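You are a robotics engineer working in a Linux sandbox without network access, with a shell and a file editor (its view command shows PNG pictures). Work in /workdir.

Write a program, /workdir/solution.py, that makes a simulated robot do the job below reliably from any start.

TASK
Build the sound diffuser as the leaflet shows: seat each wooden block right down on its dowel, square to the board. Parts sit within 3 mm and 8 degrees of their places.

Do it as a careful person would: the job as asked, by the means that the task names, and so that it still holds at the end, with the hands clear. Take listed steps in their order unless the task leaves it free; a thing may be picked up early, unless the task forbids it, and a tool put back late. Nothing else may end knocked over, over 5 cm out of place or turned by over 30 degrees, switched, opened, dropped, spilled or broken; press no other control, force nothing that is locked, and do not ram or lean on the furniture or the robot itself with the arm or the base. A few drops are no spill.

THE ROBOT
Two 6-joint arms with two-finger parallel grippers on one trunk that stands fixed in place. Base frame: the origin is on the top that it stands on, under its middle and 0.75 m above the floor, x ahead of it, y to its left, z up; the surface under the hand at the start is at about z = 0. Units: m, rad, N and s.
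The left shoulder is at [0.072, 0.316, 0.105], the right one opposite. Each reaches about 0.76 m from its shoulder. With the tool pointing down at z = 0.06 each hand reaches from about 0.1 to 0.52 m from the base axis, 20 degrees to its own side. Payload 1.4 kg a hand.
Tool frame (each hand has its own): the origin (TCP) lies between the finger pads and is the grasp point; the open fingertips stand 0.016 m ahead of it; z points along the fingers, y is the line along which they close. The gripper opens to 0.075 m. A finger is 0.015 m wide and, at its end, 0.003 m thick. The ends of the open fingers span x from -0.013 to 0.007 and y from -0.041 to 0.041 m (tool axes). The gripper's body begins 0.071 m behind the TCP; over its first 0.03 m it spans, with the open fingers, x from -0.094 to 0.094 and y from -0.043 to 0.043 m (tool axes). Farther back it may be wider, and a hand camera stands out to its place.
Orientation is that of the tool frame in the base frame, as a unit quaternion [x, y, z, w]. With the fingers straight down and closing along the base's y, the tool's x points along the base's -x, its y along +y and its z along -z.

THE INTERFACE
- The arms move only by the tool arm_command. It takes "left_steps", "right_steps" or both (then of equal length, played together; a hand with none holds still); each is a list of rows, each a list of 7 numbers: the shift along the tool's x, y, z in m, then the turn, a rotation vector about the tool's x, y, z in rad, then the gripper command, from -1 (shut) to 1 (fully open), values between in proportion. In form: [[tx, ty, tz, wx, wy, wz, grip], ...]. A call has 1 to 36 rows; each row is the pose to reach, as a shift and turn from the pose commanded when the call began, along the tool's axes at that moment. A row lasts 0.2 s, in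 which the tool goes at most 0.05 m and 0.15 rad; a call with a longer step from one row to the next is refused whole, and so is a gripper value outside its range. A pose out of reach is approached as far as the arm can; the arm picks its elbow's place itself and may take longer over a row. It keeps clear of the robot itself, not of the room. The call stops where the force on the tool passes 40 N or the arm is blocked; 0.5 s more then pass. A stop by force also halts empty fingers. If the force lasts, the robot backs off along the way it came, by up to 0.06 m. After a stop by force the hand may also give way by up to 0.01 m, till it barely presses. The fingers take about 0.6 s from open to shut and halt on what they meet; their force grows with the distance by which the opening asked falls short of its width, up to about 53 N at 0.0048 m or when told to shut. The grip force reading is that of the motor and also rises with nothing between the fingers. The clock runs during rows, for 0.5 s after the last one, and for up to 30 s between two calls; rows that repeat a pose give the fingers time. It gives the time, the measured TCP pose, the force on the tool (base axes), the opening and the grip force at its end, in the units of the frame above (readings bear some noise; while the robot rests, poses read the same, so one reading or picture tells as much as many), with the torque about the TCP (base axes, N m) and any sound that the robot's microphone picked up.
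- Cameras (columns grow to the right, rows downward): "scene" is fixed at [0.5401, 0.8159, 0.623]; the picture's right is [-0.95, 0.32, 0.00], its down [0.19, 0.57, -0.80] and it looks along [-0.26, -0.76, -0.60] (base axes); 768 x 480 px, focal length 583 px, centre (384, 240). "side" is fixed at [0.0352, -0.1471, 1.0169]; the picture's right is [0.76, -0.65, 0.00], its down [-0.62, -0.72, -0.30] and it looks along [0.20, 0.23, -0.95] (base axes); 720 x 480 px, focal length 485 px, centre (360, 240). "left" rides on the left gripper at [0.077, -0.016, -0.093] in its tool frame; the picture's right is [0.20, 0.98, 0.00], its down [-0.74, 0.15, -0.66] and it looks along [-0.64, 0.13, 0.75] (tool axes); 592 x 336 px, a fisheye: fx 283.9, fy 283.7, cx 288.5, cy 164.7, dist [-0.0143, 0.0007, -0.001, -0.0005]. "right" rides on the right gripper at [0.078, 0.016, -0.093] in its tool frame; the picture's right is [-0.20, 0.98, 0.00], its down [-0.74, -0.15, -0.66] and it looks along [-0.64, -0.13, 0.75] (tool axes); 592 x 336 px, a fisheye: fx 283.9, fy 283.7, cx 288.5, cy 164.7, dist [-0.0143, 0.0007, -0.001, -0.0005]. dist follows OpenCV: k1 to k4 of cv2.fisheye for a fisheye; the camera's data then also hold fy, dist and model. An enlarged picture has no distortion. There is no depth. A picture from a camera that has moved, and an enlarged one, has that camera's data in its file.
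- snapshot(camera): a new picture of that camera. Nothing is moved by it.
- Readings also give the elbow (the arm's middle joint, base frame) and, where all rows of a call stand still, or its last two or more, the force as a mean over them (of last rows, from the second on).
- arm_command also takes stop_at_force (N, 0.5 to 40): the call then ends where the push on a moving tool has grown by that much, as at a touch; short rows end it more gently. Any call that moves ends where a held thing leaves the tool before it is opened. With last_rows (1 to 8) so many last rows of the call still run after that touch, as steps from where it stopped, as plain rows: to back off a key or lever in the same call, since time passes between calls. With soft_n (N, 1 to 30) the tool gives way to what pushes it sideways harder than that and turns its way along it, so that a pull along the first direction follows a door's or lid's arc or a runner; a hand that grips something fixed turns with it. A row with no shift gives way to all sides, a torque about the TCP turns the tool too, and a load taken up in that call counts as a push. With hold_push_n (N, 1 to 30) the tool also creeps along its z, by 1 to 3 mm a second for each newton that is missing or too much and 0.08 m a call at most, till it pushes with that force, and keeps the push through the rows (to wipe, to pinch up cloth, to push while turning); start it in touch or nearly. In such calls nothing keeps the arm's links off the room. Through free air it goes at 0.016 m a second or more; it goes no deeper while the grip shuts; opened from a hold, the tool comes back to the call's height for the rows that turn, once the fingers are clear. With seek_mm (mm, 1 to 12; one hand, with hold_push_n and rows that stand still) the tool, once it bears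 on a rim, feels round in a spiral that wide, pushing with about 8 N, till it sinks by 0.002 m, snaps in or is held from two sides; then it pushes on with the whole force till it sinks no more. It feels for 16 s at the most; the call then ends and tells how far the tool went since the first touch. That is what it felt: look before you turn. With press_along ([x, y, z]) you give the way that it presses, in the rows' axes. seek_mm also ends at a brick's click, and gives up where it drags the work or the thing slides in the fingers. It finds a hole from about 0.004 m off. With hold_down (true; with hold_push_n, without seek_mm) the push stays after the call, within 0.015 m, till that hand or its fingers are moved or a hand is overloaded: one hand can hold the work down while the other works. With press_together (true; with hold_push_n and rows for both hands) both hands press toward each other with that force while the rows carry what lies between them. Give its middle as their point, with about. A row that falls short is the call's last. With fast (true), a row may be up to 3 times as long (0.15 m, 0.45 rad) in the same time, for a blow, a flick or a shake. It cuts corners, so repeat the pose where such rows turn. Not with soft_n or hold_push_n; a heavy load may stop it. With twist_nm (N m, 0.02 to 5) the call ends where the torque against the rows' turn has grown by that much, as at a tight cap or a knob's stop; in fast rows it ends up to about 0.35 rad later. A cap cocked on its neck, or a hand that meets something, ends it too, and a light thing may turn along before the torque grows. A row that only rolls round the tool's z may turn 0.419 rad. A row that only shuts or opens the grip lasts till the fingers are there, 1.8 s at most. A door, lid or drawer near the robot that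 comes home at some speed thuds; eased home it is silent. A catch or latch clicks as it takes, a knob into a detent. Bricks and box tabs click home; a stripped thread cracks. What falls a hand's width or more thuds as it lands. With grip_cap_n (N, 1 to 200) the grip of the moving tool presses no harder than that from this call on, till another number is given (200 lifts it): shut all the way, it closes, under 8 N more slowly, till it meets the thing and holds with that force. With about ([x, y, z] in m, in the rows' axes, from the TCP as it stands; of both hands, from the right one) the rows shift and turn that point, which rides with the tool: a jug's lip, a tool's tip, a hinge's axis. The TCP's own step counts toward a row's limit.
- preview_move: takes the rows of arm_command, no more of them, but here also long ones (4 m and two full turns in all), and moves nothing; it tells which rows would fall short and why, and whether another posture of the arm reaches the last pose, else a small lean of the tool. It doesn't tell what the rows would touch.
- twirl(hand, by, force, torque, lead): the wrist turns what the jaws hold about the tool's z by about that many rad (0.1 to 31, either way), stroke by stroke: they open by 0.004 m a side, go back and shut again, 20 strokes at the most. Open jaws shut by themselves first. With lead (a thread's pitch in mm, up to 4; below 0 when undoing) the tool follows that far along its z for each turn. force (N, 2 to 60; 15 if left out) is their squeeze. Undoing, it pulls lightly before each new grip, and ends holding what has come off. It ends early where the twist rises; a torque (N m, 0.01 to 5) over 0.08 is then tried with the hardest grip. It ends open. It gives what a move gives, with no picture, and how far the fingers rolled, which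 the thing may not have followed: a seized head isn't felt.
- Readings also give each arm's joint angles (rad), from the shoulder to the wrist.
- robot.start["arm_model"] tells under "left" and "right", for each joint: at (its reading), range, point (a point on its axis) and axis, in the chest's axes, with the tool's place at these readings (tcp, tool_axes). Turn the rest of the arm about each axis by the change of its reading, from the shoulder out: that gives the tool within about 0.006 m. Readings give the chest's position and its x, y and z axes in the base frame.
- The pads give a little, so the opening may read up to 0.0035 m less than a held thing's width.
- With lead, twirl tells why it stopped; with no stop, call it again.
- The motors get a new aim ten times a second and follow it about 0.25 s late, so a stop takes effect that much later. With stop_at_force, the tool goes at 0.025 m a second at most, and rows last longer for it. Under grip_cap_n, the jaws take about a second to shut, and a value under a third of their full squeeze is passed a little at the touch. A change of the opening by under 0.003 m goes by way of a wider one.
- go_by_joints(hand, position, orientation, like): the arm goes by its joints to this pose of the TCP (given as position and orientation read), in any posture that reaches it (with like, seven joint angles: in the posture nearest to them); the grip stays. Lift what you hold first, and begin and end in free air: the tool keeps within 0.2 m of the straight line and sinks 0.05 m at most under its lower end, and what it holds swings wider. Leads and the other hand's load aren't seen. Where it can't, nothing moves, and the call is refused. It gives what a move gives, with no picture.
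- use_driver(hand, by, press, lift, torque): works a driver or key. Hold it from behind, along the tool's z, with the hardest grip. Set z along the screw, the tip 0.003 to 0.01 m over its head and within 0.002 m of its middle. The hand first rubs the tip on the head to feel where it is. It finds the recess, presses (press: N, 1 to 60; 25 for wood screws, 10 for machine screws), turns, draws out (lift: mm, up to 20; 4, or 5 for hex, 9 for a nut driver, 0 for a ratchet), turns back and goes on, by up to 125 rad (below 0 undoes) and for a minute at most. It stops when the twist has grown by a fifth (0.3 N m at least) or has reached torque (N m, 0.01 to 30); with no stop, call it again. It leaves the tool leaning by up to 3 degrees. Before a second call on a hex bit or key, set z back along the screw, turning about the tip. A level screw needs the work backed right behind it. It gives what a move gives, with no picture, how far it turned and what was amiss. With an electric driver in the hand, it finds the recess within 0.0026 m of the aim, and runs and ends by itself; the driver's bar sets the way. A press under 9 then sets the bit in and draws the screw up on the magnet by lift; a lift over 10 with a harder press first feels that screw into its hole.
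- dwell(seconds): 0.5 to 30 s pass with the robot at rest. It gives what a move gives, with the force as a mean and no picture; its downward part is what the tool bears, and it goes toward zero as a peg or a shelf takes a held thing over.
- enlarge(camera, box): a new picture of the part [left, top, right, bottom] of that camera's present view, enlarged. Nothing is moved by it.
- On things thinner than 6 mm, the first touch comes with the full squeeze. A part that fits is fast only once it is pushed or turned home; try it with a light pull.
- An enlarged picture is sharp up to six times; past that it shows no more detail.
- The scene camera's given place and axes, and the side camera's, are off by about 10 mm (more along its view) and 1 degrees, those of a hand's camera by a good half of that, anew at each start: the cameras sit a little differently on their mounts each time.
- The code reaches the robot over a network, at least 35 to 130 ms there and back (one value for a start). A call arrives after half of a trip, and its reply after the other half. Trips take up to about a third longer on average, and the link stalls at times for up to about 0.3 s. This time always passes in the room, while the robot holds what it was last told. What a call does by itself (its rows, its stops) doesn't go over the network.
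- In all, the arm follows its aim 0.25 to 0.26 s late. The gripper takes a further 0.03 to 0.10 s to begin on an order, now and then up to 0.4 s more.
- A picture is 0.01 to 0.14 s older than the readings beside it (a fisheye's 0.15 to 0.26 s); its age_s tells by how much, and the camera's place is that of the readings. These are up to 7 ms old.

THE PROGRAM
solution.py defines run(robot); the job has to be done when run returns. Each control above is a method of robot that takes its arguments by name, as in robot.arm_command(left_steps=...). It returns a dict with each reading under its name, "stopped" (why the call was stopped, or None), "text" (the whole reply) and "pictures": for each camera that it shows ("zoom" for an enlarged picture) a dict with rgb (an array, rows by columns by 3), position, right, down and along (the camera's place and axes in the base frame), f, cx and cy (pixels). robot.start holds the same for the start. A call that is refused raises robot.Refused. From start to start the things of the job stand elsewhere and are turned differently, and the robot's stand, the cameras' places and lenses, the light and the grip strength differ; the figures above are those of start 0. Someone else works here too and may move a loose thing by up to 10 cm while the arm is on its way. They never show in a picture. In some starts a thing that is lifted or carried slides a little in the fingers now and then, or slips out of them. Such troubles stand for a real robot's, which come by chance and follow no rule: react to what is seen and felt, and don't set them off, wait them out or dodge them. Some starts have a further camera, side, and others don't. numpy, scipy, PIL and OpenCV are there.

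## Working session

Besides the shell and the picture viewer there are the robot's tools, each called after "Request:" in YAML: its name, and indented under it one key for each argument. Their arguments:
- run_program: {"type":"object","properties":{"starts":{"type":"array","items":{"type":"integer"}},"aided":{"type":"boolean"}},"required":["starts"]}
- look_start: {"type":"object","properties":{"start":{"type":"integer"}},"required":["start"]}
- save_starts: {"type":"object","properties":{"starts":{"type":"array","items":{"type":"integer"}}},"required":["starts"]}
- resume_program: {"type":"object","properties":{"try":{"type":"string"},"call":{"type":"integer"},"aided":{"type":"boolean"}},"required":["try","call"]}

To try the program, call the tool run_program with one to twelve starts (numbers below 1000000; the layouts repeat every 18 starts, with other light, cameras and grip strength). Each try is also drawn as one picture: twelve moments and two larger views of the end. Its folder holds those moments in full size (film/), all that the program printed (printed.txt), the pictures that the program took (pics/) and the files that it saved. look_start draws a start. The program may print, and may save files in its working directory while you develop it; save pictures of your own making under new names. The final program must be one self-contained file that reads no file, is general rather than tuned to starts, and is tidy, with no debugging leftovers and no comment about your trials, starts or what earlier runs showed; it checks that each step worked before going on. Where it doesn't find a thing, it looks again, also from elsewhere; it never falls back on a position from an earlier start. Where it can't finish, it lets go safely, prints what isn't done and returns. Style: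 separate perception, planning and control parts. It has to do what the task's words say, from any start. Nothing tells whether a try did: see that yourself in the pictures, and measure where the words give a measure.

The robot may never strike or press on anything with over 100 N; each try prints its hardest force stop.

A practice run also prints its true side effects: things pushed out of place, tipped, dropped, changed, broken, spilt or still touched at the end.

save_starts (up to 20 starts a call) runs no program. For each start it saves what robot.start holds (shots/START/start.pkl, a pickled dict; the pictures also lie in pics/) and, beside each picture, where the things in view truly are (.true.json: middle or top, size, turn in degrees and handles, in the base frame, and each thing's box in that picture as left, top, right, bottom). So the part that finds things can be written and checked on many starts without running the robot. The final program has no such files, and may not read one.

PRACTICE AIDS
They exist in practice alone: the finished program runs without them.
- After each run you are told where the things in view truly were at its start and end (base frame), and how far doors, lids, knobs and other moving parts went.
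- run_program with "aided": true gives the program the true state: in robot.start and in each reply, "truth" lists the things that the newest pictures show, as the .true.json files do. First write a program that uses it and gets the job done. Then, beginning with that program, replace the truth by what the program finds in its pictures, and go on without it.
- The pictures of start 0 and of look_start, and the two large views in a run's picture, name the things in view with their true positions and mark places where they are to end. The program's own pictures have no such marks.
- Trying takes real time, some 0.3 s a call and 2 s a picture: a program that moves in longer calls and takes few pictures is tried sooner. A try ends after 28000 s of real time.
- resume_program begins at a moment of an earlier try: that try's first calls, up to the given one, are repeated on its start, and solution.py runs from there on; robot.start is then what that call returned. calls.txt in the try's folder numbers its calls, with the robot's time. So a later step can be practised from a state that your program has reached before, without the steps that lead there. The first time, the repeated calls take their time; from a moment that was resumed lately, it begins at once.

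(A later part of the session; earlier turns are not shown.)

```bash
cd /workdir && cat parts/30_finding.py parts/35_room.py
```

```text
# ======================================================================================
# Perception: finding the board, the blocks and the fingers
# ======================================================================================

# Brightness, red over green and green over blue, as logarithms and against the bare table:
# the usual value and its spread.
COLOURS = {"table": ((-0.05, 0.00, 0.00), (0.16, 0.030, 0.045)),
           "shade": ((-0.55, 0.02, 0.02), (0.28, 0.045, 0.060)),
           "board": ((-0.35, -0.16, -0.26), (0.28, 0.030, 0.040)),
           "strip": ((-0.25, 0.81, -0.15), (0.30, 0.150, 0.060)),
           "short top": ((0.42, -0.08, -0.02), (0.15, 0.050, 0.055)),
           "short side": ((-0.72, 0.07, 0.16), (0.28, 0.040, 0.080)),
           "medium top": ((-0.10, 0.32, 0.47), (0.20, 0.065, 0.160)),
           "medium side": ((-1.15, 0.47, 0.74), (0.33, 0.070, 0.180)),
           "long top": ((-0.25, -0.63, -0.24), (0.30, 0.120, 0.045)),
           "long side": ((-1.25, -0.55, -0.14), (0.30, 0.140, 0.080)),
           "longest top": ((-0.55, 0.14, -0.04), (0.20, 0.050, 0.050)),
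           "longest side": ((-1.55, 0.27, 0.14), (0.28, 0.060, 0.085))}
WORK_AREA = (-0.04, 0.68, -0.66, 0.70)
STANDING = doubt([0.01, 0.01, 1e-5], [1e-3, 1e-3, 10])


def table_grid(step, area=WORK_AREA):
    x, y = np.meshgrid(np.arange(area[0], area[1], step), np.arange(area[2], area[3], step), indexing="ij")
    return np.stack([x, y, np.zeros_like(x)], -1)


def tones(view):
    logs = np.log(cv2.GaussianBlur(view.rgb, (0, 0), 0.8) + 4)
    return np.dstack([logs.mean(2), logs[..., 0] - logs[..., 1], logs[..., 1] - logs[..., 2]])


def table_tone(views):
    """The colour of the bare table to one camera."""
    found = [np.array([[4.7, 0.27, 0.3]])]
    for view in views:
        pixels = view.project(table_grid(0.01, (0.06, 0.48, -0.36, 0.40)))
        values = sample(tones(view), pixels[view.shows(pixels)])
        found.append(values[(np.abs(values - [4.8, 0.27, 0.33]) < [0.9, 0.17, 0.22]).all(1)])
    return np.median(np.vstack(found), axis=0)


def classify(view, table):
    """Give the view, for every material, a picture of how likely each pixel shows it."""
    values = (tones(view) - table).astype(np.float32)
    odds = {}
    for name, (usual, spread) in COLOURS.items():
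        distance = (((values - np.float32(usual)) / np.float32(spread)) ** 2).sum(2)
        odds[name] = (1 + distance / 6) ** -4.5 / np.float32(np.prod(spread)) ** 0.5
    total = sum(odds.values()) + 0.03
    view.colours = {name: value / total for name, value in odds.items()}
    for kind in LENGTHS:
        view.colours[kind] = view.colours[kind + " top"] + view.colours[kind + " side"]
    view.colours["table"] = view.colours["table"] + view.colours["shade"]


def likelihood(view, material, points):
    pixels = view.project(points)
    return sample(view.colours[material], pixels) * view.shows(pixels, 0)


def align(view, bodies, span, others=()):
    """Turn the view by up to `span` radians to where most of the bodies' edges meet the picture's."""
    logs = np.log(view.smooth + 15)
    gx, gy = cv2.Sobel(logs, -1, 1, 0) / 8, cv2.Sobel(logs, -1, 0, 1) / 8
    doubled = np.dstack([(gx * gx - gy * gy).sum(2), (2 * gx * gy).sum(2)])
    size = np.linalg.norm(doubled, axis=2, keepdims=True) + 1e-9
    doubled *= np.minimum(np.sqrt(size), 0.08) / size
    for reach, count in ((span, 17), (span / 5, 9)):
        edges = Edges(view, bodies, others, spacing=10)
        if len(edges.owner) < 10:
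            return
        points, _, normals = edges.seen()
        wanted = np.column_stack([normals[:, 0] ** 2 - normals[:, 1] ** 2, 2 * normals[:, 0] * normals[:, 1]])
        angles = np.linspace(-reach, reach, count)
        field = cv2.GaussianBlur(doubled, (0, 0), max(1.0, 0.6 * view.f * (angles[1] - angles[0])))
        turns = turn(list(itertools.product(angles, angles, angles[::2])))
        scores = [(sample(field, view.pixels(view.local(points) @ some)) * wanted).sum((1, 2))
                  for some in np.array_split(turns, 6)]
        view.pose = view.pose @ frame(turns[np.concatenate(scores).argmax()])


def find_board(view):
    """The board's pose by this view's own camera data; or None."""
    view.pose = view.given.copy()
    places = table_grid(0.006, (0.15, 0.58, -0.42, 0.45)).reshape(-1, 1, 3)
    ticks = np.arange(-2, 3) * PITCH
    ring = [[*xy, 0] for t in (-0.09, 0.09) for s in (-0.12, 0.12) for xy in ((s, t), (t, s))]
    marks = (("board", 1.0, [[x, y, BOARD_TOP] for x in ticks for y in ticks]),
             ("board", -0.5, ring),
             ("strip", 0.3, [[STRIP[0] + 0.004, y, BOARD_TOP] for y in ticks[1:4]]),
             ("short top", 0.3, [[*xy, DOWEL_TOP] for xy in CELLS.values()]))
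    scores = sum(weight * likelihood(view, material, places + points).mean(1) for material, weight, points in marks)
    for _ in range(3):
        place = places[scores.argmax()]
        if scores.max() < 0.25:
            break
        scores[np.linalg.norm(places - place, axis=2)[:, 0] < 0.03] = 0
        for yaw in (0.0, -0.2, 0.2):
            board = Board(upright(place[0], yaw))
            view.pose = view.given.copy()
            align(view, [board], 0.012 / norm(view.eye - place))
            edges = fit(view, [board], {board: doubt(0.02, 5)}, reaches=(12, 8, 6, 4, 2.5))
            board.pose, view.pose = view.given @ inverse(view.pose) @ board.pose, view.given.copy()
            count, share = edges.support()
            if count > 0.6 * edges.total[0] and share > 0.72 and lean_of(board.pose) < 0.17:
                return board.pose
    return None


def colour_share(view, block, others):
    """How much of the block's faces shows its colour, over the points that nothing hides."""
    eye = carry(inverse(block.pose), view.eye)
    points, weights = [], []
    for axis, sign in itertools.product(range(3), (-1, 1)):
        facing = (sign * eye[axis] - block.half[axis]) / norm(eye)
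        if facing > 0:
            face = np.array(list(itertools.product([sign], *[(-0.7, -0.25, 0.25, 0.7)] * 2)))
            points.append(np.roll(face, axis, axis=1) * block.half)
            weights.append(np.full(16, facing))
    if not points:
        return 0.0
    points, weights = carry(block.pose, np.vstack(points)), np.concatenate(weights)
    weights *= view.shows(view.project(points))
    for other in others:
        weights *= ~other.hides(view.eye, points)
    return float(likelihood(view, block.kind, points) @ weights / max(weights.sum(), 1e-6))


def outline_contrast(view, half, rotation, places):
    """For a box at each of many places: how much the colour changes across its edges."""
    eye = (view.eye - places.mean(0)) @ rotation
    points, tangents, _ = box_outline(half, eye, 0.014 / norm(eye)) @ rotation.T
    across = 0.003 * unit(np.cross(tangents, points + places.mean(0) - view.eye))
    sides = [view.project(places[:, None] + points + sign * across) for sign in (-1, 1)]
    change = np.log((sample(view.smooth, sides[0]) + 12) / (sample(view.smooth, sides[1]) + 12))
    return (np.minimum(np.linalg.norm(change, axis=2), 0.45) * view.shows(sides[0])).mean(1) / 0.45


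def block_guesses(view, kind, known, lying):
    """Likely poses of a block of this kind on the table that the known bodies leave unexplained."""
    shape = Block(kind, frame(turn([0, np.pi / 2 * lying, 0])))
    extent = np.abs(shape.pose[:3, :3]) @ shape.half
    places = table_grid(0.004).reshape(-1, 3) + UP * extent[2]
    places = places[likelihood(view, kind, places + UP * extent[2]) > 0.3]
    places = places[np.linalg.norm(places - view.eye, axis=1) < 0.003 * view.f]
    for body in known:
        places = places[~body.hides(view.eye, places + UP * extent[2], 0.001)]
    probes = np.array([[x, y, extent[2]] for x in (-0.011, 0.011) for y in (-0.011, 0.011)] + [[0, 0, 0]])
    colour = likelihood(view, kind, places[:, None] + probes).mean(1)
    places, colour = places[colour > 0.4], colour[colour > 0.4]
    guesses = []
    tiles = np.floor(places[:, :2] / 0.05) @ [1000, 1]
    for tile in np.unique(tiles):
        here = tiles == tile
        for yaw in np.radians(np.arange(0, 180 if lying else 90, 9)):
            rotation = turn(UP * yaw) @ shape.pose[:3, :3]
            scores = outline_contrast(view, shape.half, rotation, places[here]) * np.sqrt(colour[here])
            guesses.append((scores.max(), frame(rotation, places[here][scores.argmax()])))
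    return [(score, Block(kind, pose)) for score, pose in guesses if score > 0.33]


def evidence(view, block, others):
    """The share of the block's outline in sight, the share of that which is there, and its colour share."""
    edges = Edges(view, [block], others, spacing=4)
    if len(edges.owner) < 12:
        return 0.0, 0.0, 0.0
    edges.search(3)
    count, share = edges.support(tolerance=1.5)
    return count / edges.total[0], share, colour_share(view, block, others)


def table_round(view, block, others):
    """How much of what shows round a block is the table."""
    ways = np.linspace(0, 2 * np.pi, 24, endpoint=False)
    radius = norm((np.abs(block.pose[:3, :3]) @ block.half)[:2]) + 0.005
    points = block.pose[:3, 3] * [1, 1, 0] + radius * np.column_stack([np.cos(ways), np.sin(ways), 0 * ways])
    clear = view.shows(view.project(points))
    for body in [block, *others]:
        clear &= ~body.hides(view.eye, points)
    return float(likelihood(view, "table", points)[clear].mean()) if clear.sum() > 3 else 1.0


def find_blocks(view, known, kinds=tuple(LENGTHS), lying=False):
    """The blocks on the table that a located view shows besides the known bodies."""
    guesses = sorted((guess for kind in kinds for guess in block_guesses(view, kind, known, lying)),
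                     key=lambda guess: -guess[0])
    found, tried = [], []
    for _, block in guesses:
        others = list(known) + found
        place = block.pose[:3, 3].copy()
        if (sum(kind == block.kind and norm(place - at) < 0.015 for kind, at in tried) >= 2
                or any(body.hides(view.eye, place[None] * [1, 1, 2], -0.002)[0] for body in others)):
            continue
        tried.append((block.kind, place))
        size = view.f * WIDTH / norm(place - view.eye)
        fit(view, [block], {block: STANDING}, others, (np.clip(size / 8, 3, 14), np.clip(size / 16, 3, 7), 2.5))
        in_sight, share, colour = evidence(view, block, others)
        if (in_sight > 0.55 and share > 0.7 and colour > 0.5 and table_round(view, block, others) > 0.3
                and not any(overlap(block, body) for body in others)):
            found.append(block)
    return found


def overlap(block, body):
    return box_distance(*body.boxes[0], carry(block.pose, box_skin(block.half * 0.8))).min() < 0


class Fingers:
    """The outline of the two fingers as their hand's camera sees them, in the tool frame."""

    # x, y beyond half the opening, z
    OUTER = np.array([[0.0057, 0.0029, 0.0153], [0.0057, 0.0074, -0.0112], [0.0057, 0.0188, -0.0392]])
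    INNER = np.array([[-0.0043, -0.0001, 0.0143], [-0.0333, 0.0008, -0.0192]])
    END = np.array([[0.0046, 0.0005, 0.0157], [0.0046, 0.0025, 0.0157]])
    ROOT = np.array([[0.0057, 0.033, -0.072], [0.0057, 0.002, -0.072], [-0.09, 0.033, -0.072], [-0.09, 0.002, -0.072]])

    def __init__(self, opening):
        self.opening, self.pose = opening, np.eye(4)

    def on_side(self, points, side):
        return (points + [0, self.opening / 2, 0]) * [1, side, 1]

    def outline(self, eye, pixel):
        lines = ((self.OUTER[:2], 7), (self.OUTER[1:], 7), (self.INNER, 9), (self.END, 3))
        parts = []
        for side, (ends, count) in itertools.product((1, -1), lines):
            start, end = self.on_side(ends, side)
            parts += [[start + (end - start) * (k + 0.5) / count, unit(end - start), np.zeros(3)] for k in range(count)]
        return np.array(parts).transpose(1, 0, 2)

    def hides(self, eye, points, grow=0.0):
        return np.zeros(len(points), bool)

    def mask_in(self, view, mount, margin):
        """Leave the gripper out of its own camera's picture."""
        pieces = [self.on_side(np.vstack(rows), side) for side in (1, -1)
                  for rows in ((self.OUTER[:2], self.INNER, self.END), (self.OUTER[1:], self.INNER[1:], self.ROOT))]
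        pieces.append(np.array(list(itertools.product((0.02, -0.1), (-0.06, 0.06), (-0.071, -0.16)))))
        for piece in pieces:
            view.mask(carry(inverse(mount), piece), margin * view.f / 0.11)


def find_mount(pictures, mount, opening):
    """The hand camera's true place in the tool frame, from pictures of the same part of its view; or None.

    The fingers are the only dark thing that stays put, so the brightest of the pictures shows them best.
    """
    view = View({**pictures[0], "rgb": np.max([picture["rgb"] for picture in pictures], axis=0)})
    view.pose = mount
    fingers = Fingers(opening)
    points, _, _ = fingers.outline(None, None)
    pixels = view.project(points)
    inward = np.array([pixels[:26].mean(0)] * 26 + [pixels[26:].mean(0)] * 26) - pixels
    normals = unit(view.project(points + 1e-4 * fingers.outline(None, None)[1]) - pixels)[:, ::-1] * [1, -1]
    normals *= np.sign((normals * inward).sum(1))[:, None] * 0.0012 * view.f / 0.11
    steps = np.arange(-0.018, 0.0181, 0.0015)
    shifts = np.array(list(itertools.product(steps, repeat=3)))
    pixels = view.project(points + shifts[:, None])
    brightness = np.log(view.smooth.mean(2) + 10)
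    contrast = np.clip(sample(brightness, pixels - normals) - sample(brightness, pixels + normals), -0.6, 0.6)
    fingers.pose = upright(shifts[contrast.mean(1).argmax()])
    edges = fit(view, [fingers], {fingers: doubt(0.005, 0.01)}, reaches=(4, 2.5))
    return shifted(mount, -fingers.pose[:3, 3]) if edges.support()[1] > 0.75 else None



# ======================================================================================
# Perception: the room as a whole
# ======================================================================================

# The robot's own mast between the arms, as boxes: its foot and its pole.
MAST = ((upright([0, 0, 0.025]), np.array([0.045, 0.045, 0.025])),
        (upright([-0.03, 0, 0.3]), np.array([0.05, 0.025, 0.3])))


class Clutter:
    """Whatever else stands on the table: all the space through which no camera saw the bare table."""

    STEP, HEIGHT = 0.01, 0.15

    def __init__(self):
        self.places = table_grid(self.STEP)[:, :, None] + np.outer(np.arange(0.005, self.HEIGHT + 0.06, self.STEP), UP)
        self.free = self.places[..., 2] > self.HEIGHT
        self.field = None
        self.settle([])

    def carve(self, view):
        bare = cv2.erode(cv2.blur(view.colours["table"], (3, 3)), np.ones((3, 3)))
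        pixels = view.project(self.places)
        self.free |= (sample(bare, pixels) > 0.5) & view.shows(pixels, 1)

    def settle(self, bodies):
        """Leave out the known bodies and what would float, and measure the distances to the rest."""
        for body in bodies:
            near = box_distance(*body.boxes[0], self.places[:, :, 1]) < body.surround
            self.free |= near[..., None]
        standing = np.logical_and.accumulate(~self.free, axis=2)
        standing = ndimage.binary_opening(standing, np.ones((2, 2, 1), bool))
        self.field = (ndimage.distance_transform_edt(~standing) - ndimage.distance_transform_edt(standing)) * self.STEP

    def distance(self, points):
        at = (points - self.places[0, 0, 0]) / self.STEP
        above = np.maximum(points[..., 2] - self.places[0, 0, -1, 2], 0)
        return ndimage.map_coordinates(self.field, np.moveaxis(at, -1, 0), order=1, mode="nearest") + above


class Room:
    """The board and the blocks that no hand holds, kept up to date from pictures."""

    SUREST = doubt([0.0005, 0.0005, 0.0002], [0.2, 0.2, 0.6])

    def __init__(self):
        self.board, self.blocks, self.clutter = None, [], Clutter()

    def bodies(self, *without):
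        return [body for body in [self.board, *self.blocks] if body is not None and body not in without]

    def boxes(self, *without):
        return [box for body in self.bodies(*without) for box in body.boxes] + list(MAST)

    def loose(self, kind=None):
        return [block for block in self.blocks if block.cell is None and kind in (None, block.kind)]

    def seated(self):
        return {block.cell: block for block in self.blocks if block.cell is not None}

    def vague_distance(self, points):
        """How far points are from the clutter, and from where a lost block may now be."""
        distances = [box_distance(upright(block.pose[:3, 3] * [1, 1, 0]), np.array([0.12, 0.12, block.length]), points)
                     for block in self.blocks if block.lost]
        return np.min([self.clutter.distance(points)] + distances, axis=0)

    def locate(self, view, covariance, believed=None, reaches=(12, 7, 4, 2.5)):
        """Fit a view to the room, and the blocks with it. Gives the view's covariance, or None."""
        blocks = [block for block in self.blocks if not block.lost and view.shows(view.project(block.skin)).any()]
        former = {thing: thing.pose for thing in [view, *blocks]}
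        free = {view: covariance, **{block: block.doubt for block in blocks}}
        edges = fit(view, [self.board, *blocks], free, reaches=reaches, believed=believed)
        confirmed = 0
        for body in edges.bodies:
            count, share = edges.support(body)
            confirmed += count * (share > 0.6)
            if body is not self.board and (count < 8 or share <= 0.6):
                body.pose = former.pop(body)
        if confirmed < 12 or confirmed < 0.35 * len(edges.owner):
            for thing, pose in former.items():
                thing.pose = pose
            return None
        for block in blocks:
            if block in former:
                block.doubt = np.diag(np.minimum(np.diag(block.doubt), np.diag(edges.doubts[block] + self.SUREST)))
        return edges.doubts[view]

    def review(self, view):
        """Mark the blocks that a located view should show and does not, and look in it for all such."""
        for block in self.blocks:
            if view.f * WIDTH / norm(block.pose[:3, 3] - view.eye) > 16:
                in_sight, share, colour = evidence(view, block, self.bodies(block))
                if in_sight > 0.4 and share > 0.7 and colour > 0.4:
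                    block.lost = False
                elif in_sight > 0.4 and share < (0.55 if colour < 0.15 else 0.35):
                    block.lost = True
        lost = [block for block in self.blocks if block.lost]
        if lost:
            for block in find_blocks(view, self.bodies(*lost), {block.kind for block in lost}):
                same = [other for other in lost if other.kind == block.kind and other.lost]
                if same:
                    was = min(same, key=lambda other: norm(other.pose[:3, 3] - block.pose[:3, 3]))
                    was.pose, was.doubt, was.lost, was.cell = block.pose, block.doubt, False, None

    def missing(self):
        """The kinds of which fewer blocks are known than the leaflet uses."""
        known = [block.kind for block in self.blocks]
        return [kind for kind in LENGTHS if known.count(kind) < sum(row.count(kind) for row in PLAN)]

    def collect(self, views):
        """Find the blocks in located views, and keep those that the views together bear out best."""
        for view in views:
            self.blocks += find_blocks(view, self.bodies())
        for _ in range(2):
            for view in views:
                self.locate(view, doubt(0.002, 0.3), reaches=(6, 4, 2.5))
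        credit = {block: sum(self.credit(view, block) for view in views) for block in self.blocks}
        self.blocks = []
        for block in sorted(credit, key=credit.get, reverse=True):
            if credit[block] > 0 and block.kind in self.missing():
                self.blocks.append(block)
        for view in views:
            self.clutter.carve(view)
        self.clutter.settle(self.bodies())

    def credit(self, view, block):
        in_sight, share, colour = evidence(view, block, self.bodies(block))
        return in_sight * (share + min(colour, 0.6) - 0.9) * min(1.0, view.f * WIDTH / norm(block.top - view.eye) / 30)
```

```bash
cd /workdir && cat parts/40_planning.py parts/45_choosing.py parts/50_control.py
```

```text
# ======================================================================================
# Planning: grips, ways through the room, and places to look from
# ======================================================================================

PAD = np.array([-0.001, 0.0, 0.007])  # the middle of what the pads touch, in the tool frame
PAD_DEPTH = 0.009  # so far below a block's top the fingertips stay over the next shorter kind
TILTS = np.radians([-30, -20, -10, 0, 10, 18, 26, 34, 41, 47])
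FINGERS_DOWN = np.diag([-1.0, 1.0, -1.0])
OPEN, AJAR = 0.058, 0.049
HOVER, LIFT = 0.05, 0.025
DOWEL_CLEAR = DOWEL_TOP - BOARD_TOP + 0.005  # so far above its seat a block passes over the dowel


def pointing(position, heading, tilt):
    """The tool with its fingers down, then tilted so that their tips lead in the heading's direction."""
    return frame(turn(UP * heading) @ turn([0, -tilt, 0]) @ FINGERS_DOWN, position)


def grip_on(block, quarter, tilt):
    """The tool's pose in the block's frame."""
    return pointing(UP * (block.length / 2 - PAD_DEPTH), quarter * np.pi / 2, tilt) @ frame(position=-PAD)


def backed(tool, distance):
    return tool @ upright(-UP * distance)


def crowding(clearance, wanted):
    return (np.maximum(wanted - clearance, 0) / wanted) ** 2


class Space:
    """The room as one arm finds it, with a given opening and load."""

    def __init__(self, room, arm, opening, load=None, grip=None, without=()):
        self.room, self.arm = room, arm
        self.shape = gripper_balls(opening, SIDES[arm.side])
        if load is not None:
            skin = carry(inverse(grip), box_skin(load.half))
            self.shape = np.vstack([self.shape, np.column_stack([skin, np.zeros(len(skin))])])
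        self.boxes = room.boxes(load, *without)
        self.boxes.append((upright([*arm.linkage.base, 0.07]), np.array([0.045, 0.045, 0.07])))
        self.boxes += [(upright(ball[:3]), np.full(3, 0.8 * ball[3])) for ball in arm.other.balls() if ball[3] > 0.025]

    def clearances(self, angles):
        """For each posture: the gap to the known things and the table, and the gap to the clutter."""
        tools, joints, _ = self.arm.linkage.forward(angles)
        tools = nudged(tools, self.arm.calibration.error(angles))
        forearm = balls_along(joints[:, 2], joints[:, 3], 5, 0.045)
        points = np.concatenate([carry(tools, self.shape[:, :3]), forearm[..., :3]], 1)
        radii = np.broadcast_to(np.r_[self.shape[:, 3], forearm[0, :, 3]], points.shape[:2])
        gaps = np.minimum(points[..., 2] - radii, 0.04)
        for pose, half in self.boxes:
            reach = np.abs(pose[:3, :3]) @ half + 0.04
            near = np.ones(gaps.shape, bool)
            for axis in range(3):
                near &= np.abs(points[..., axis] - pose[axis, 3]) < reach[axis] + radii
            if near.any():
                gaps[near] = np.minimum(gaps[near], box_distance(pose, half, points[near]) - radii[near])
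        return gaps.min(1), (self.room.vague_distance(points) - radii).min(1)

    def postures(self, tools):
        return self.arm.linkage.solve(self.arm.calibration.read(tools))

    def strain(self, tools, wanted=0.012, least=0.001):
        """How unwelcome each pose of the tool is; infinite where it cannot be taken."""
        angles = self.postures(tools.reshape(-1, 4, 4))
        slack = self.arm.linkage.slack(angles)
        strain = np.full(len(angles), np.inf)
        able = slack > 0.03
        if able.any():
            gap, clutter_gap = self.clearances(angles[able])
            strain[able] = np.where(gap < least, np.inf, 2 * crowding(slack[able], 0.15) + 2 * crowding(gap, wanted)
                                    + np.minimum(crowding(clutter_gap, 0.015), 6))
        return strain.reshape(tools.shape[:-2])

    def toll(self, start, end, length, least):
        gap, clutter_gap = self.clearances(start + np.outer(np.linspace(0, 1, int(length / 0.012) + 3), end - start))
        if gap.min() < least:
            return np.inf
        return length * (25 * crowding(gap, 0.022).mean() + 6 * crowding(clutter_gap, 0.02).mean())

    def waypoints(self, ends):
        """Free postures above the two ends of a way, and some all round."""
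        chance = np.random.default_rng(0)
        found = []
        for tool in nudged(self.arm.linkage.forward(ends)[0], self.arm.calibration.error(ends)):
            outward = unit(np.r_[tool[:2, 3] - self.arm.linkage.base, 0])
            twists = [np.r_[UP * rise, np.cross(outward, UP) * tilt]
                      for rise in (0.03, 0.06, 0.09, 0.12, 0.15) for tilt in (0, 0.25, 0.5)]
            twists += [np.r_[chance.uniform([-0.07, -0.07, 0.01], [0.07, 0.07, 0.16]),
                             np.cross(outward, UP) * chance.uniform(0, 0.6)] for _ in range(16)]
            found.append(self.postures(nudged(tool, np.array(twists))))
        found.append(self.postures(np.array([
            pointing([*self.arm.linkage.base + out * np.array([np.cos(way), np.sin(way)]), height], way, 0.65)
            for way in np.arange(-1.6, 1.7, 0.4) for out, height in ((0.24, 0.27), (0.36, 0.25))])))
        found = np.vstack(found)
        found = found[self.arm.linkage.slack(found) > 0.04]
        return found[self.clearances(found)[0] > 0.008]

    def route(self, start, goal):
        """Postures that lead from one to the other, straight in the joints between them; or None."""
        ends = np.array([start, goal])
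        least = min(0.005, self.clearances(ends)[0].min() - 0.001)
        nodes = np.vstack([ends, self.waypoints(ends)])
        lengths = np.linalg.norm((nodes[:, None] - nodes) * [0.35, 0.35, 0.3, 0.2, 0.15, 0.1], axis=2)
        costs, tried = 1.3 * lengths + 0.08, np.zeros(lengths.shape, bool)
        for attempt in range(400):
            usable = np.where(tried | (attempt % 80 < 79), costs, np.inf)
            totals, previous = dijkstra(usable, indices=1, return_predecessors=True)
            if np.isinf(totals[0]):
                continue
            path = [0]
            while path[-1] != 1:
                path.append(previous[path[-1]])
            untried = [(a, b) for a, b in zip(path, path[1:]) if not tried[a, b]]
            if not untried:
                return nodes[path]
            for a, b in untried:
                tried[a, b] = tried[b, a] = True
                costs[a, b] = costs[b, a] = lengths[a, b] + 0.05 + self.toll(nodes[a], nodes[b], lengths[a, b], least)
        return None


def high_postures(arm):
    """A spread of postures well above the table, on the arm's own side, with the camera looking down."""
    linkage = arm.linkage
    angles = np.random.default_rng(0).uniform(*(linkage.limits + [0.12, -0.12]).T, (60000, 6))
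    tools = linkage.forward(angles)[0]
    x, y, z = tools[:, :3, 3].T
    out = np.linalg.norm(tools[:, :2, 3] - linkage.base, axis=1)
    return angles[(x > 0.14) & (x < 0.42) & (y * SIDES[arm.side] > 0) & (out > 0.16) & (out < 0.4) & (z > 0.18)
                  & (z < 0.33) & (tools[:, 2, 2] < -0.35) & ((tools @ arm.mount)[:, 2, 2] < -0.3)
                  & (linkage.slack(angles) > 0.1) & (np.abs(angles[:, 0]) < 1.7)]


def viewpoints(room, arm, points, count, need=None):
    """Postures from which the hand's camera together sees the points best, and what need is left."""
    need = np.ones(len(points)) if need is None else need.copy()
    gap, clutter_gap = Space(room, arm, OPEN).clearances(arm.lookouts)
    angles = arm.lookouts[(gap > 0.035) & (clutter_gap > 0.03)]
    cameras = nudged(arm.linkage.forward(angles)[0], arm.calibration.error(angles)) @ arm.mount
    local = carry(inverse(cameras), points)
    distance = np.linalg.norm(local, axis=2)
    steep = (cameras[:, None, 2, 3] - points[:, 2]) / distance
    worth = arm.blank.shows(arm.blank.pixels(local), 20) * steep * np.minimum(0.33 / distance, 1)
    worth *= np.exp(-0.04 * np.linalg.norm(angles - arm.angles, axis=1))[:, None]
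    chosen = []
    for _ in range(min(count, len(angles))):
        best = (worth @ need).argmax()
        chosen.append(angles[best])
        need *= 1 - 0.75 * worth[best]
        worth[np.linalg.norm(cameras[:, :3, 3] - cameras[best, :3, 3], axis=1) < 0.05] = 0
    return chosen, need


# ======================================================================================
# Planning: which block goes where next, and in which hand
# ======================================================================================

DETOUR = 5.0  # the strain that is worth setting a block down and gripping it anew


def gap_to(block, poses, others):
    """The gap between a block at each of these poses and the nearest of some other blocks."""
    points = carry(poses, box_skin(block.half))
    return np.min([box_distance(other.pose, other.half, points).min(1) for other in others]
                  + [np.ones(len(poses))], axis=0)


def way_in(room, block, cell):
    """Three shifts from a seat: a roomy gate, a stop beside the neighbours, and a stop right over it.

    The block comes down a little aside, away from its neighbours, as low as they let it.
    """
    seat = room.board.seat(cell, block.length)
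    neighbours = [other for other in room.blocks if other is not block and norm(other.pose[:2, 3] - seat[:2, 3]) < 0.09]
    rises = np.arange(DOWEL_CLEAR, 0.13, 0.005)
    options = []
    for x, y in itertools.product((-1, 0, 1), repeat=2):
        aside = seat[:3, :3] @ [x, y, 0]
        near, far = (gap_to(block, shifted(seat, np.outer(rises, UP) + size * aside), neighbours) for size in (0.004, 0.012))
        stop = max(np.flatnonzero(near < 0.0045), default=-1) + 1
        roomy = [(k, 0.012) for k in range(stop + 3, len(rises)) if (far[stop:] > 0.0045).all() and far[k] > 0.011]
        roomy += [(k, 0.004) for k in range(stop + 3, len(rises)) if near[k] > 0.011]
        if roomy:
            gate, size = min(roomy)
            options.append((3 * stop + gate + 0.1 * norm(aside), rises[gate] * UP + size * aside,
                            rises[stop] * UP + 0.004 * aside, rises[stop] * UP))
    return min(options, key=lambda option: option[0])[1:]


class Move:
    """One block taken by one hand and set down again, on a cell of the board or on the table."""

    def __init__(self, strain, arm, block, tilt, quarter, goal, cell=None):
        self.strain, self.arm, self.block, self.cell = strain, arm, block, cell
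        self.key = (arm.side, block, tilt, quarter)
        self.grip = grip_on(block, quarter, TILTS[tilt])
        self.goal = goal


class Chooser:
    """Weighs grips for taking and for setting down. Strains come as arrays by tilt and quarter turn."""

    def __init__(self, room, arms):
        self.room, self.arms = room, arms
        self.barred = set()

    @staticmethod
    def tools(block, pose):
        return pose @ np.array([[grip_on(block, quarter, tilt) for quarter in range(4)] for tilt in TILTS])

    def at_table(self, arm, block, pose, without=()):
        tools = self.tools(block, pose)
        stops = [tools, backed(tools, HOVER / 2), backed(tools, HOVER), shifted(tools, UP * LIFT)]
        strain = Space(self.room, arm, OPEN, without=(block, *without)).strain(np.array(stops)).max(0)
        return strain + 0.5 * ((TILTS[:, None] - 0.3) / 0.4) ** 2

    def taking(self, arm, block, without=()):
        strain = self.at_table(arm, block, block.pose, without)
        for side, barred, tilt, quarter in self.barred:
            if side == arm.side and barred is block:
                strain[tilt, quarter] = np.inf
        return strain

    def seating(self, arm, block, cell):
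        tools = self.tools(block, self.room.board.seat(cell, block.length))
        stops = [tools, backed(tools, HOVER / 2)] + [shifted(tools, shift) for shift in way_in(self.room, block, cell)]
        strain = Space(self.room, arm, AJAR, without=(block,)).strain(np.array(stops), wanted=0.009).max(0)
        return strain + 0.5 * ((TILTS[:, None] - 0.3) / 0.4) ** 2

    @staticmethod
    def join(arm, block, taking, setting, goal, cell=None):
        """The least strained move with one tilt at both ends."""
        total = taking.min(1) + setting.min(1)
        tilt = total.argmin()
        quarter = taking[tilt].argmin()
        goal = goal @ upright(np.zeros(3), (setting[tilt].argmin() - quarter) * np.pi / 2)
        return Move(total[tilt], arm, block, tilt, quarter, goal, cell)

    def next_move(self, kind):
        """A move that seats a block of this kind or gets one nearer to that; or None."""
        blocks = [block for block in self.room.loose(kind) if not block.lost]
        cells = [cell for cell in CELLS if PLAN[cell[0]][cell[1]] == kind and cell not in self.room.seated()]
        if not blocks:
            return None
        taking = {(arm, block): self.taking(arm, block) for arm in self.arms for block in blocks}
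        seating = {(arm, cell): self.seating(arm, blocks[0], cell) for arm in self.arms for cell in cells}
        moves = {(block, cell): min((self.join(arm, block, taking[arm, block], seating[arm, cell],
                                               self.room.board.seat(cell, block.length), cell) for arm in self.arms),
                                    key=lambda move: move.strain) for block in blocks for cell in cells}
        pairs = min((list(zip(blocks, order)) for order in itertools.permutations(cells)),
                    key=lambda pairs: sum(min(moves[pair].strain, 2 * DETOUR) for pair in pairs))
        pairs.sort(key=lambda pair: (moves[pair].strain > DETOUR, pair[1][0]))
        for block, cell in pairs:
            options = [moves[block, cell]]
            if options[0].strain > DETOUR:
                options += self.relays(block, taking, {arm: seating[arm, cell] for arm in self.arms})
            best = min(options, key=lambda move: move.strain)
            if np.isfinite(best.strain):
                return best
        return self.making_room([block for block in blocks
                                 if all(np.isinf(taking[arm, block].min()) for arm in self.arms)])

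    def spots(self, block, near, count):
        """Poses of the block on free parts of the table, a spread of those nearest to a place."""
        places = table_grid(0.02, (0.10, 0.46, -0.45, 0.55)).reshape(-1, 3) + UP * 0.02
        boxes = self.room.boxes(block)
        gaps = np.min([box_distance(*box, places) for box in boxes] + [self.room.clutter.distance(places)], axis=0)
        worth = np.where(gaps > 0.045, 3 * np.minimum(gaps, 0.08) - np.linalg.norm(places[:, :2] - near, axis=1), -np.inf)
        found = []
        while len(found) < count and np.isfinite(worth.max()):
            place = places[worth.argmax()]
            worth[np.linalg.norm(places - place, axis=1) < 0.05] = -np.inf
            found += [upright([*place[:2], block.length / 2], yaw) for yaw in (0, np.pi / 4)]
        return found

    def relays(self, block, taking, seating):
        """Moves to spots on the table from which a hand can then seat the block."""
        moves = []
        for spot in self.spots(block, np.array([0.24, 0.0]), 16):
            there = {arm: self.at_table(arm, block, spot) for arm in self.arms}
            onward = min((there[arm].min(1) + seating[arm].min(1)).min() for arm in self.arms)
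            for arm in self.arms:
                moves.append(self.join(arm, block, taking[arm, block], there[arm], spot))
                moves[-1].strain += onward + 2.0
        return moves

    def making_room(self, blocks):
        """A move that takes a loose block out of the way of one that cannot be gripped; or None."""
        moves = []
        for block, other in itertools.product(blocks, self.room.loose()):
            if other is block or other.lost or norm(other.pose[:2, 3] - block.pose[:2, 3]) > 0.18:
                continue
            freed = min(self.taking(arm, block, (other,)).min() for arm in self.arms)
            if np.isinf(freed):
                continue
            for arm in self.arms:
                taking = self.taking(arm, other)
                for spot in self.spots(other, arm.linkage.base + [0.25, 0], 24) if np.isfinite(taking.min()) else []:
                    if norm(spot[:2, 3] - block.pose[:2, 3]) > 0.16:
                        moves.append(self.join(arm, other, taking, self.at_table(arm, other, spot), spot))
                        moves[-1].strain += freed
        return min((move for move in moves if np.isfinite(move.strain)), key=lambda move: move.strain, default=None)


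# ======================================================================================
# Control: one arm with its gripper and camera
# ======================================================================================


class Setback(Exception):
    """A step did not work; the job takes stock and tries again."""


class Arm:
    """Moves one arm to poses in the room, as its calibration says that they must be read."""

    ROW_SHIFT, ROW_TURN, CALL_ROWS = 0.035, 0.12, 26

    def __init__(self, robot, side, readings):
        self.robot, self.side, self.readings = robot, side, readings
        self.linkage = Linkage(readings["arm_model"][side], frame_of(readings["chest axes"], readings["chest position"]))
        self.calibration = Calibration(self.linkage)
        self.first_picture = readings["pictures"][side]
        self.mount = inverse(self.read) @ View(self.first_picture).given
        self.lookouts = high_postures(self)
        self.asked_opening = FULL_OPENING
        self.other = None
        self.aim = self.read
        self.held = self.grip = self.first_grip = None

    @property
    def read(self):
        rotation = Rotation.from_quat(self.readings[self.side + "_orientation"]).as_matrix()
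        return frame(rotation, self.readings[self.side + "_position"])

    @property
    def angles(self):
        return self.linkage.solve(self.read)

    @property
    def pose(self):
        return self.calibration.true(self.read)

    @property
    def opening(self):
        return self.readings[self.side + "_grip_width"]

    @property
    def grips(self):
        return abs(self.opening - WIDTH) < 0.004

    @property
    def blank(self):
        """A view of the hand's camera that only tells which parts of it the gripper leaves free."""
        return self.view_of(self.first_picture)

    def view_of(self, picture):
        view = View(picture)
        view.pose = self.pose @ self.mount
        Fingers(self.opening).mask_in(view, self.mount, 0.0015)
        return view

    def balls(self):
        """Balls in the room that cover the whole arm as it stands."""
        joints = self.linkage.forward(self.angles)[1]
        gripper = gripper_balls(self.opening, SIDES[self.side])
        gripper[:, :3] = carry(self.pose, gripper[:, :3])
        foot = np.array([[*self.linkage.base, 0.03]])
        links = zip((foot, joints[:, 1], joints[:, 2]), (joints[:, 1], joints[:, 2], joints[:, 3]), (2, 6, 6))
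        return np.vstack([gripper] + [balls_along(*link, 0.05)[0] for link in links])

    def play(self, poses, **options):
        """Send rows through these poses as they are to be read. Gives the reason of a stop, if any."""
        self.aim = self.read
        for some in np.array_split(poses, -(-len(poses) // self.CALL_ROWS)):
            steps = inverse(self.aim) @ some
            grip = np.full(len(steps), 2 * self.asked_opening / FULL_OPENING - 1)
            rows = np.column_stack([steps[:, :3, 3], turn_of(steps), grip]).tolist()
            reply = self.robot.arm_command(**{self.side + "_steps": rows}, **options)
            self.readings.update(reply)
            stopped = reply["stopped"] or ("out of reach" if "out of reach" in reply["text"] else None)
            self.aim = self.read if stopped else some[-1]
            if self.held is not None and not self.grips:
                raise Setback(f"the {self.held.kind} block left the {self.side} hand")
            if stopped:
                return stopped
        return None

    def follow(self, postures):
        """Go through postures in free air, easing into and out of each."""
        poses = []
        for start, end in zip(postures, postures[1:]):
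            tools = self.linkage.forward(start + np.outer(np.linspace(0, 1, 21), end - start))[0]
            steps = twist_between(tools[:-1], tools[1:]).reshape(-1, 2, 3)
            count = int(1.6 * 20 * (np.linalg.norm(steps, axis=2) / [self.ROW_SHIFT, self.ROW_TURN]).max()) + 2
            shares = (1 - np.cos(np.linspace(0, np.pi, count + 1)[1:])) / 2
            poses += list(self.linkage.forward(start + np.outer(shares, end - start))[0])
        stopped = self.play(np.array(poses + poses[-1:] * 2))
        if stopped:
            raise Setback(f"the {self.side} arm was stopped on its way: {stopped}")

    def slide(self, goal, pace=0.012, **options):
        """Go straight to a pose, `pace` metres a row. Gives the reason of a stop, if any."""
        start = self.pose
        twist = twist_between(start, goal)
        count = int(max(norm(twist[:3]), 0.2 * norm(twist[3:])) / pace) + 1
        poses = self.calibration.read(between(start, goal, np.arange(1, count + 1) / count))
        return self.play(np.concatenate([poses, poses[[-1, -1]]]), **options)

    def miss(self, goal, point):
        """How far a point of the tool's frame is from where the goal puts it, height counting less
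        and every degree of the tool's turn as half a millimetre."""
        pose = self.pose
        shift = (carry(pose, point) - carry(goal, point)) * [1, 1, 0.4]
        return max(norm(shift), 0.03 * norm(twist_between(pose, goal)[3:]))

    def settle(self, goal, within, point=PAD):
        """Take out by the readings what the joints' friction left of the way."""
        for _ in range(5):
            miss = self.miss(goal, point)
            if miss < within:
                return
            self.slide(between(self.pose, goal, [0.75 if miss < 0.002 else 1.0])[0])

    def relax(self):
        """Take back what was commanded beyond the thing that the tool bears on."""
        self.play(np.array([self.read @ inverse(self.aim) @ self.read]))

    def set_opening(self, opening):
        self.asked_opening = opening
        self.play(np.array([self.read] * 3))
```

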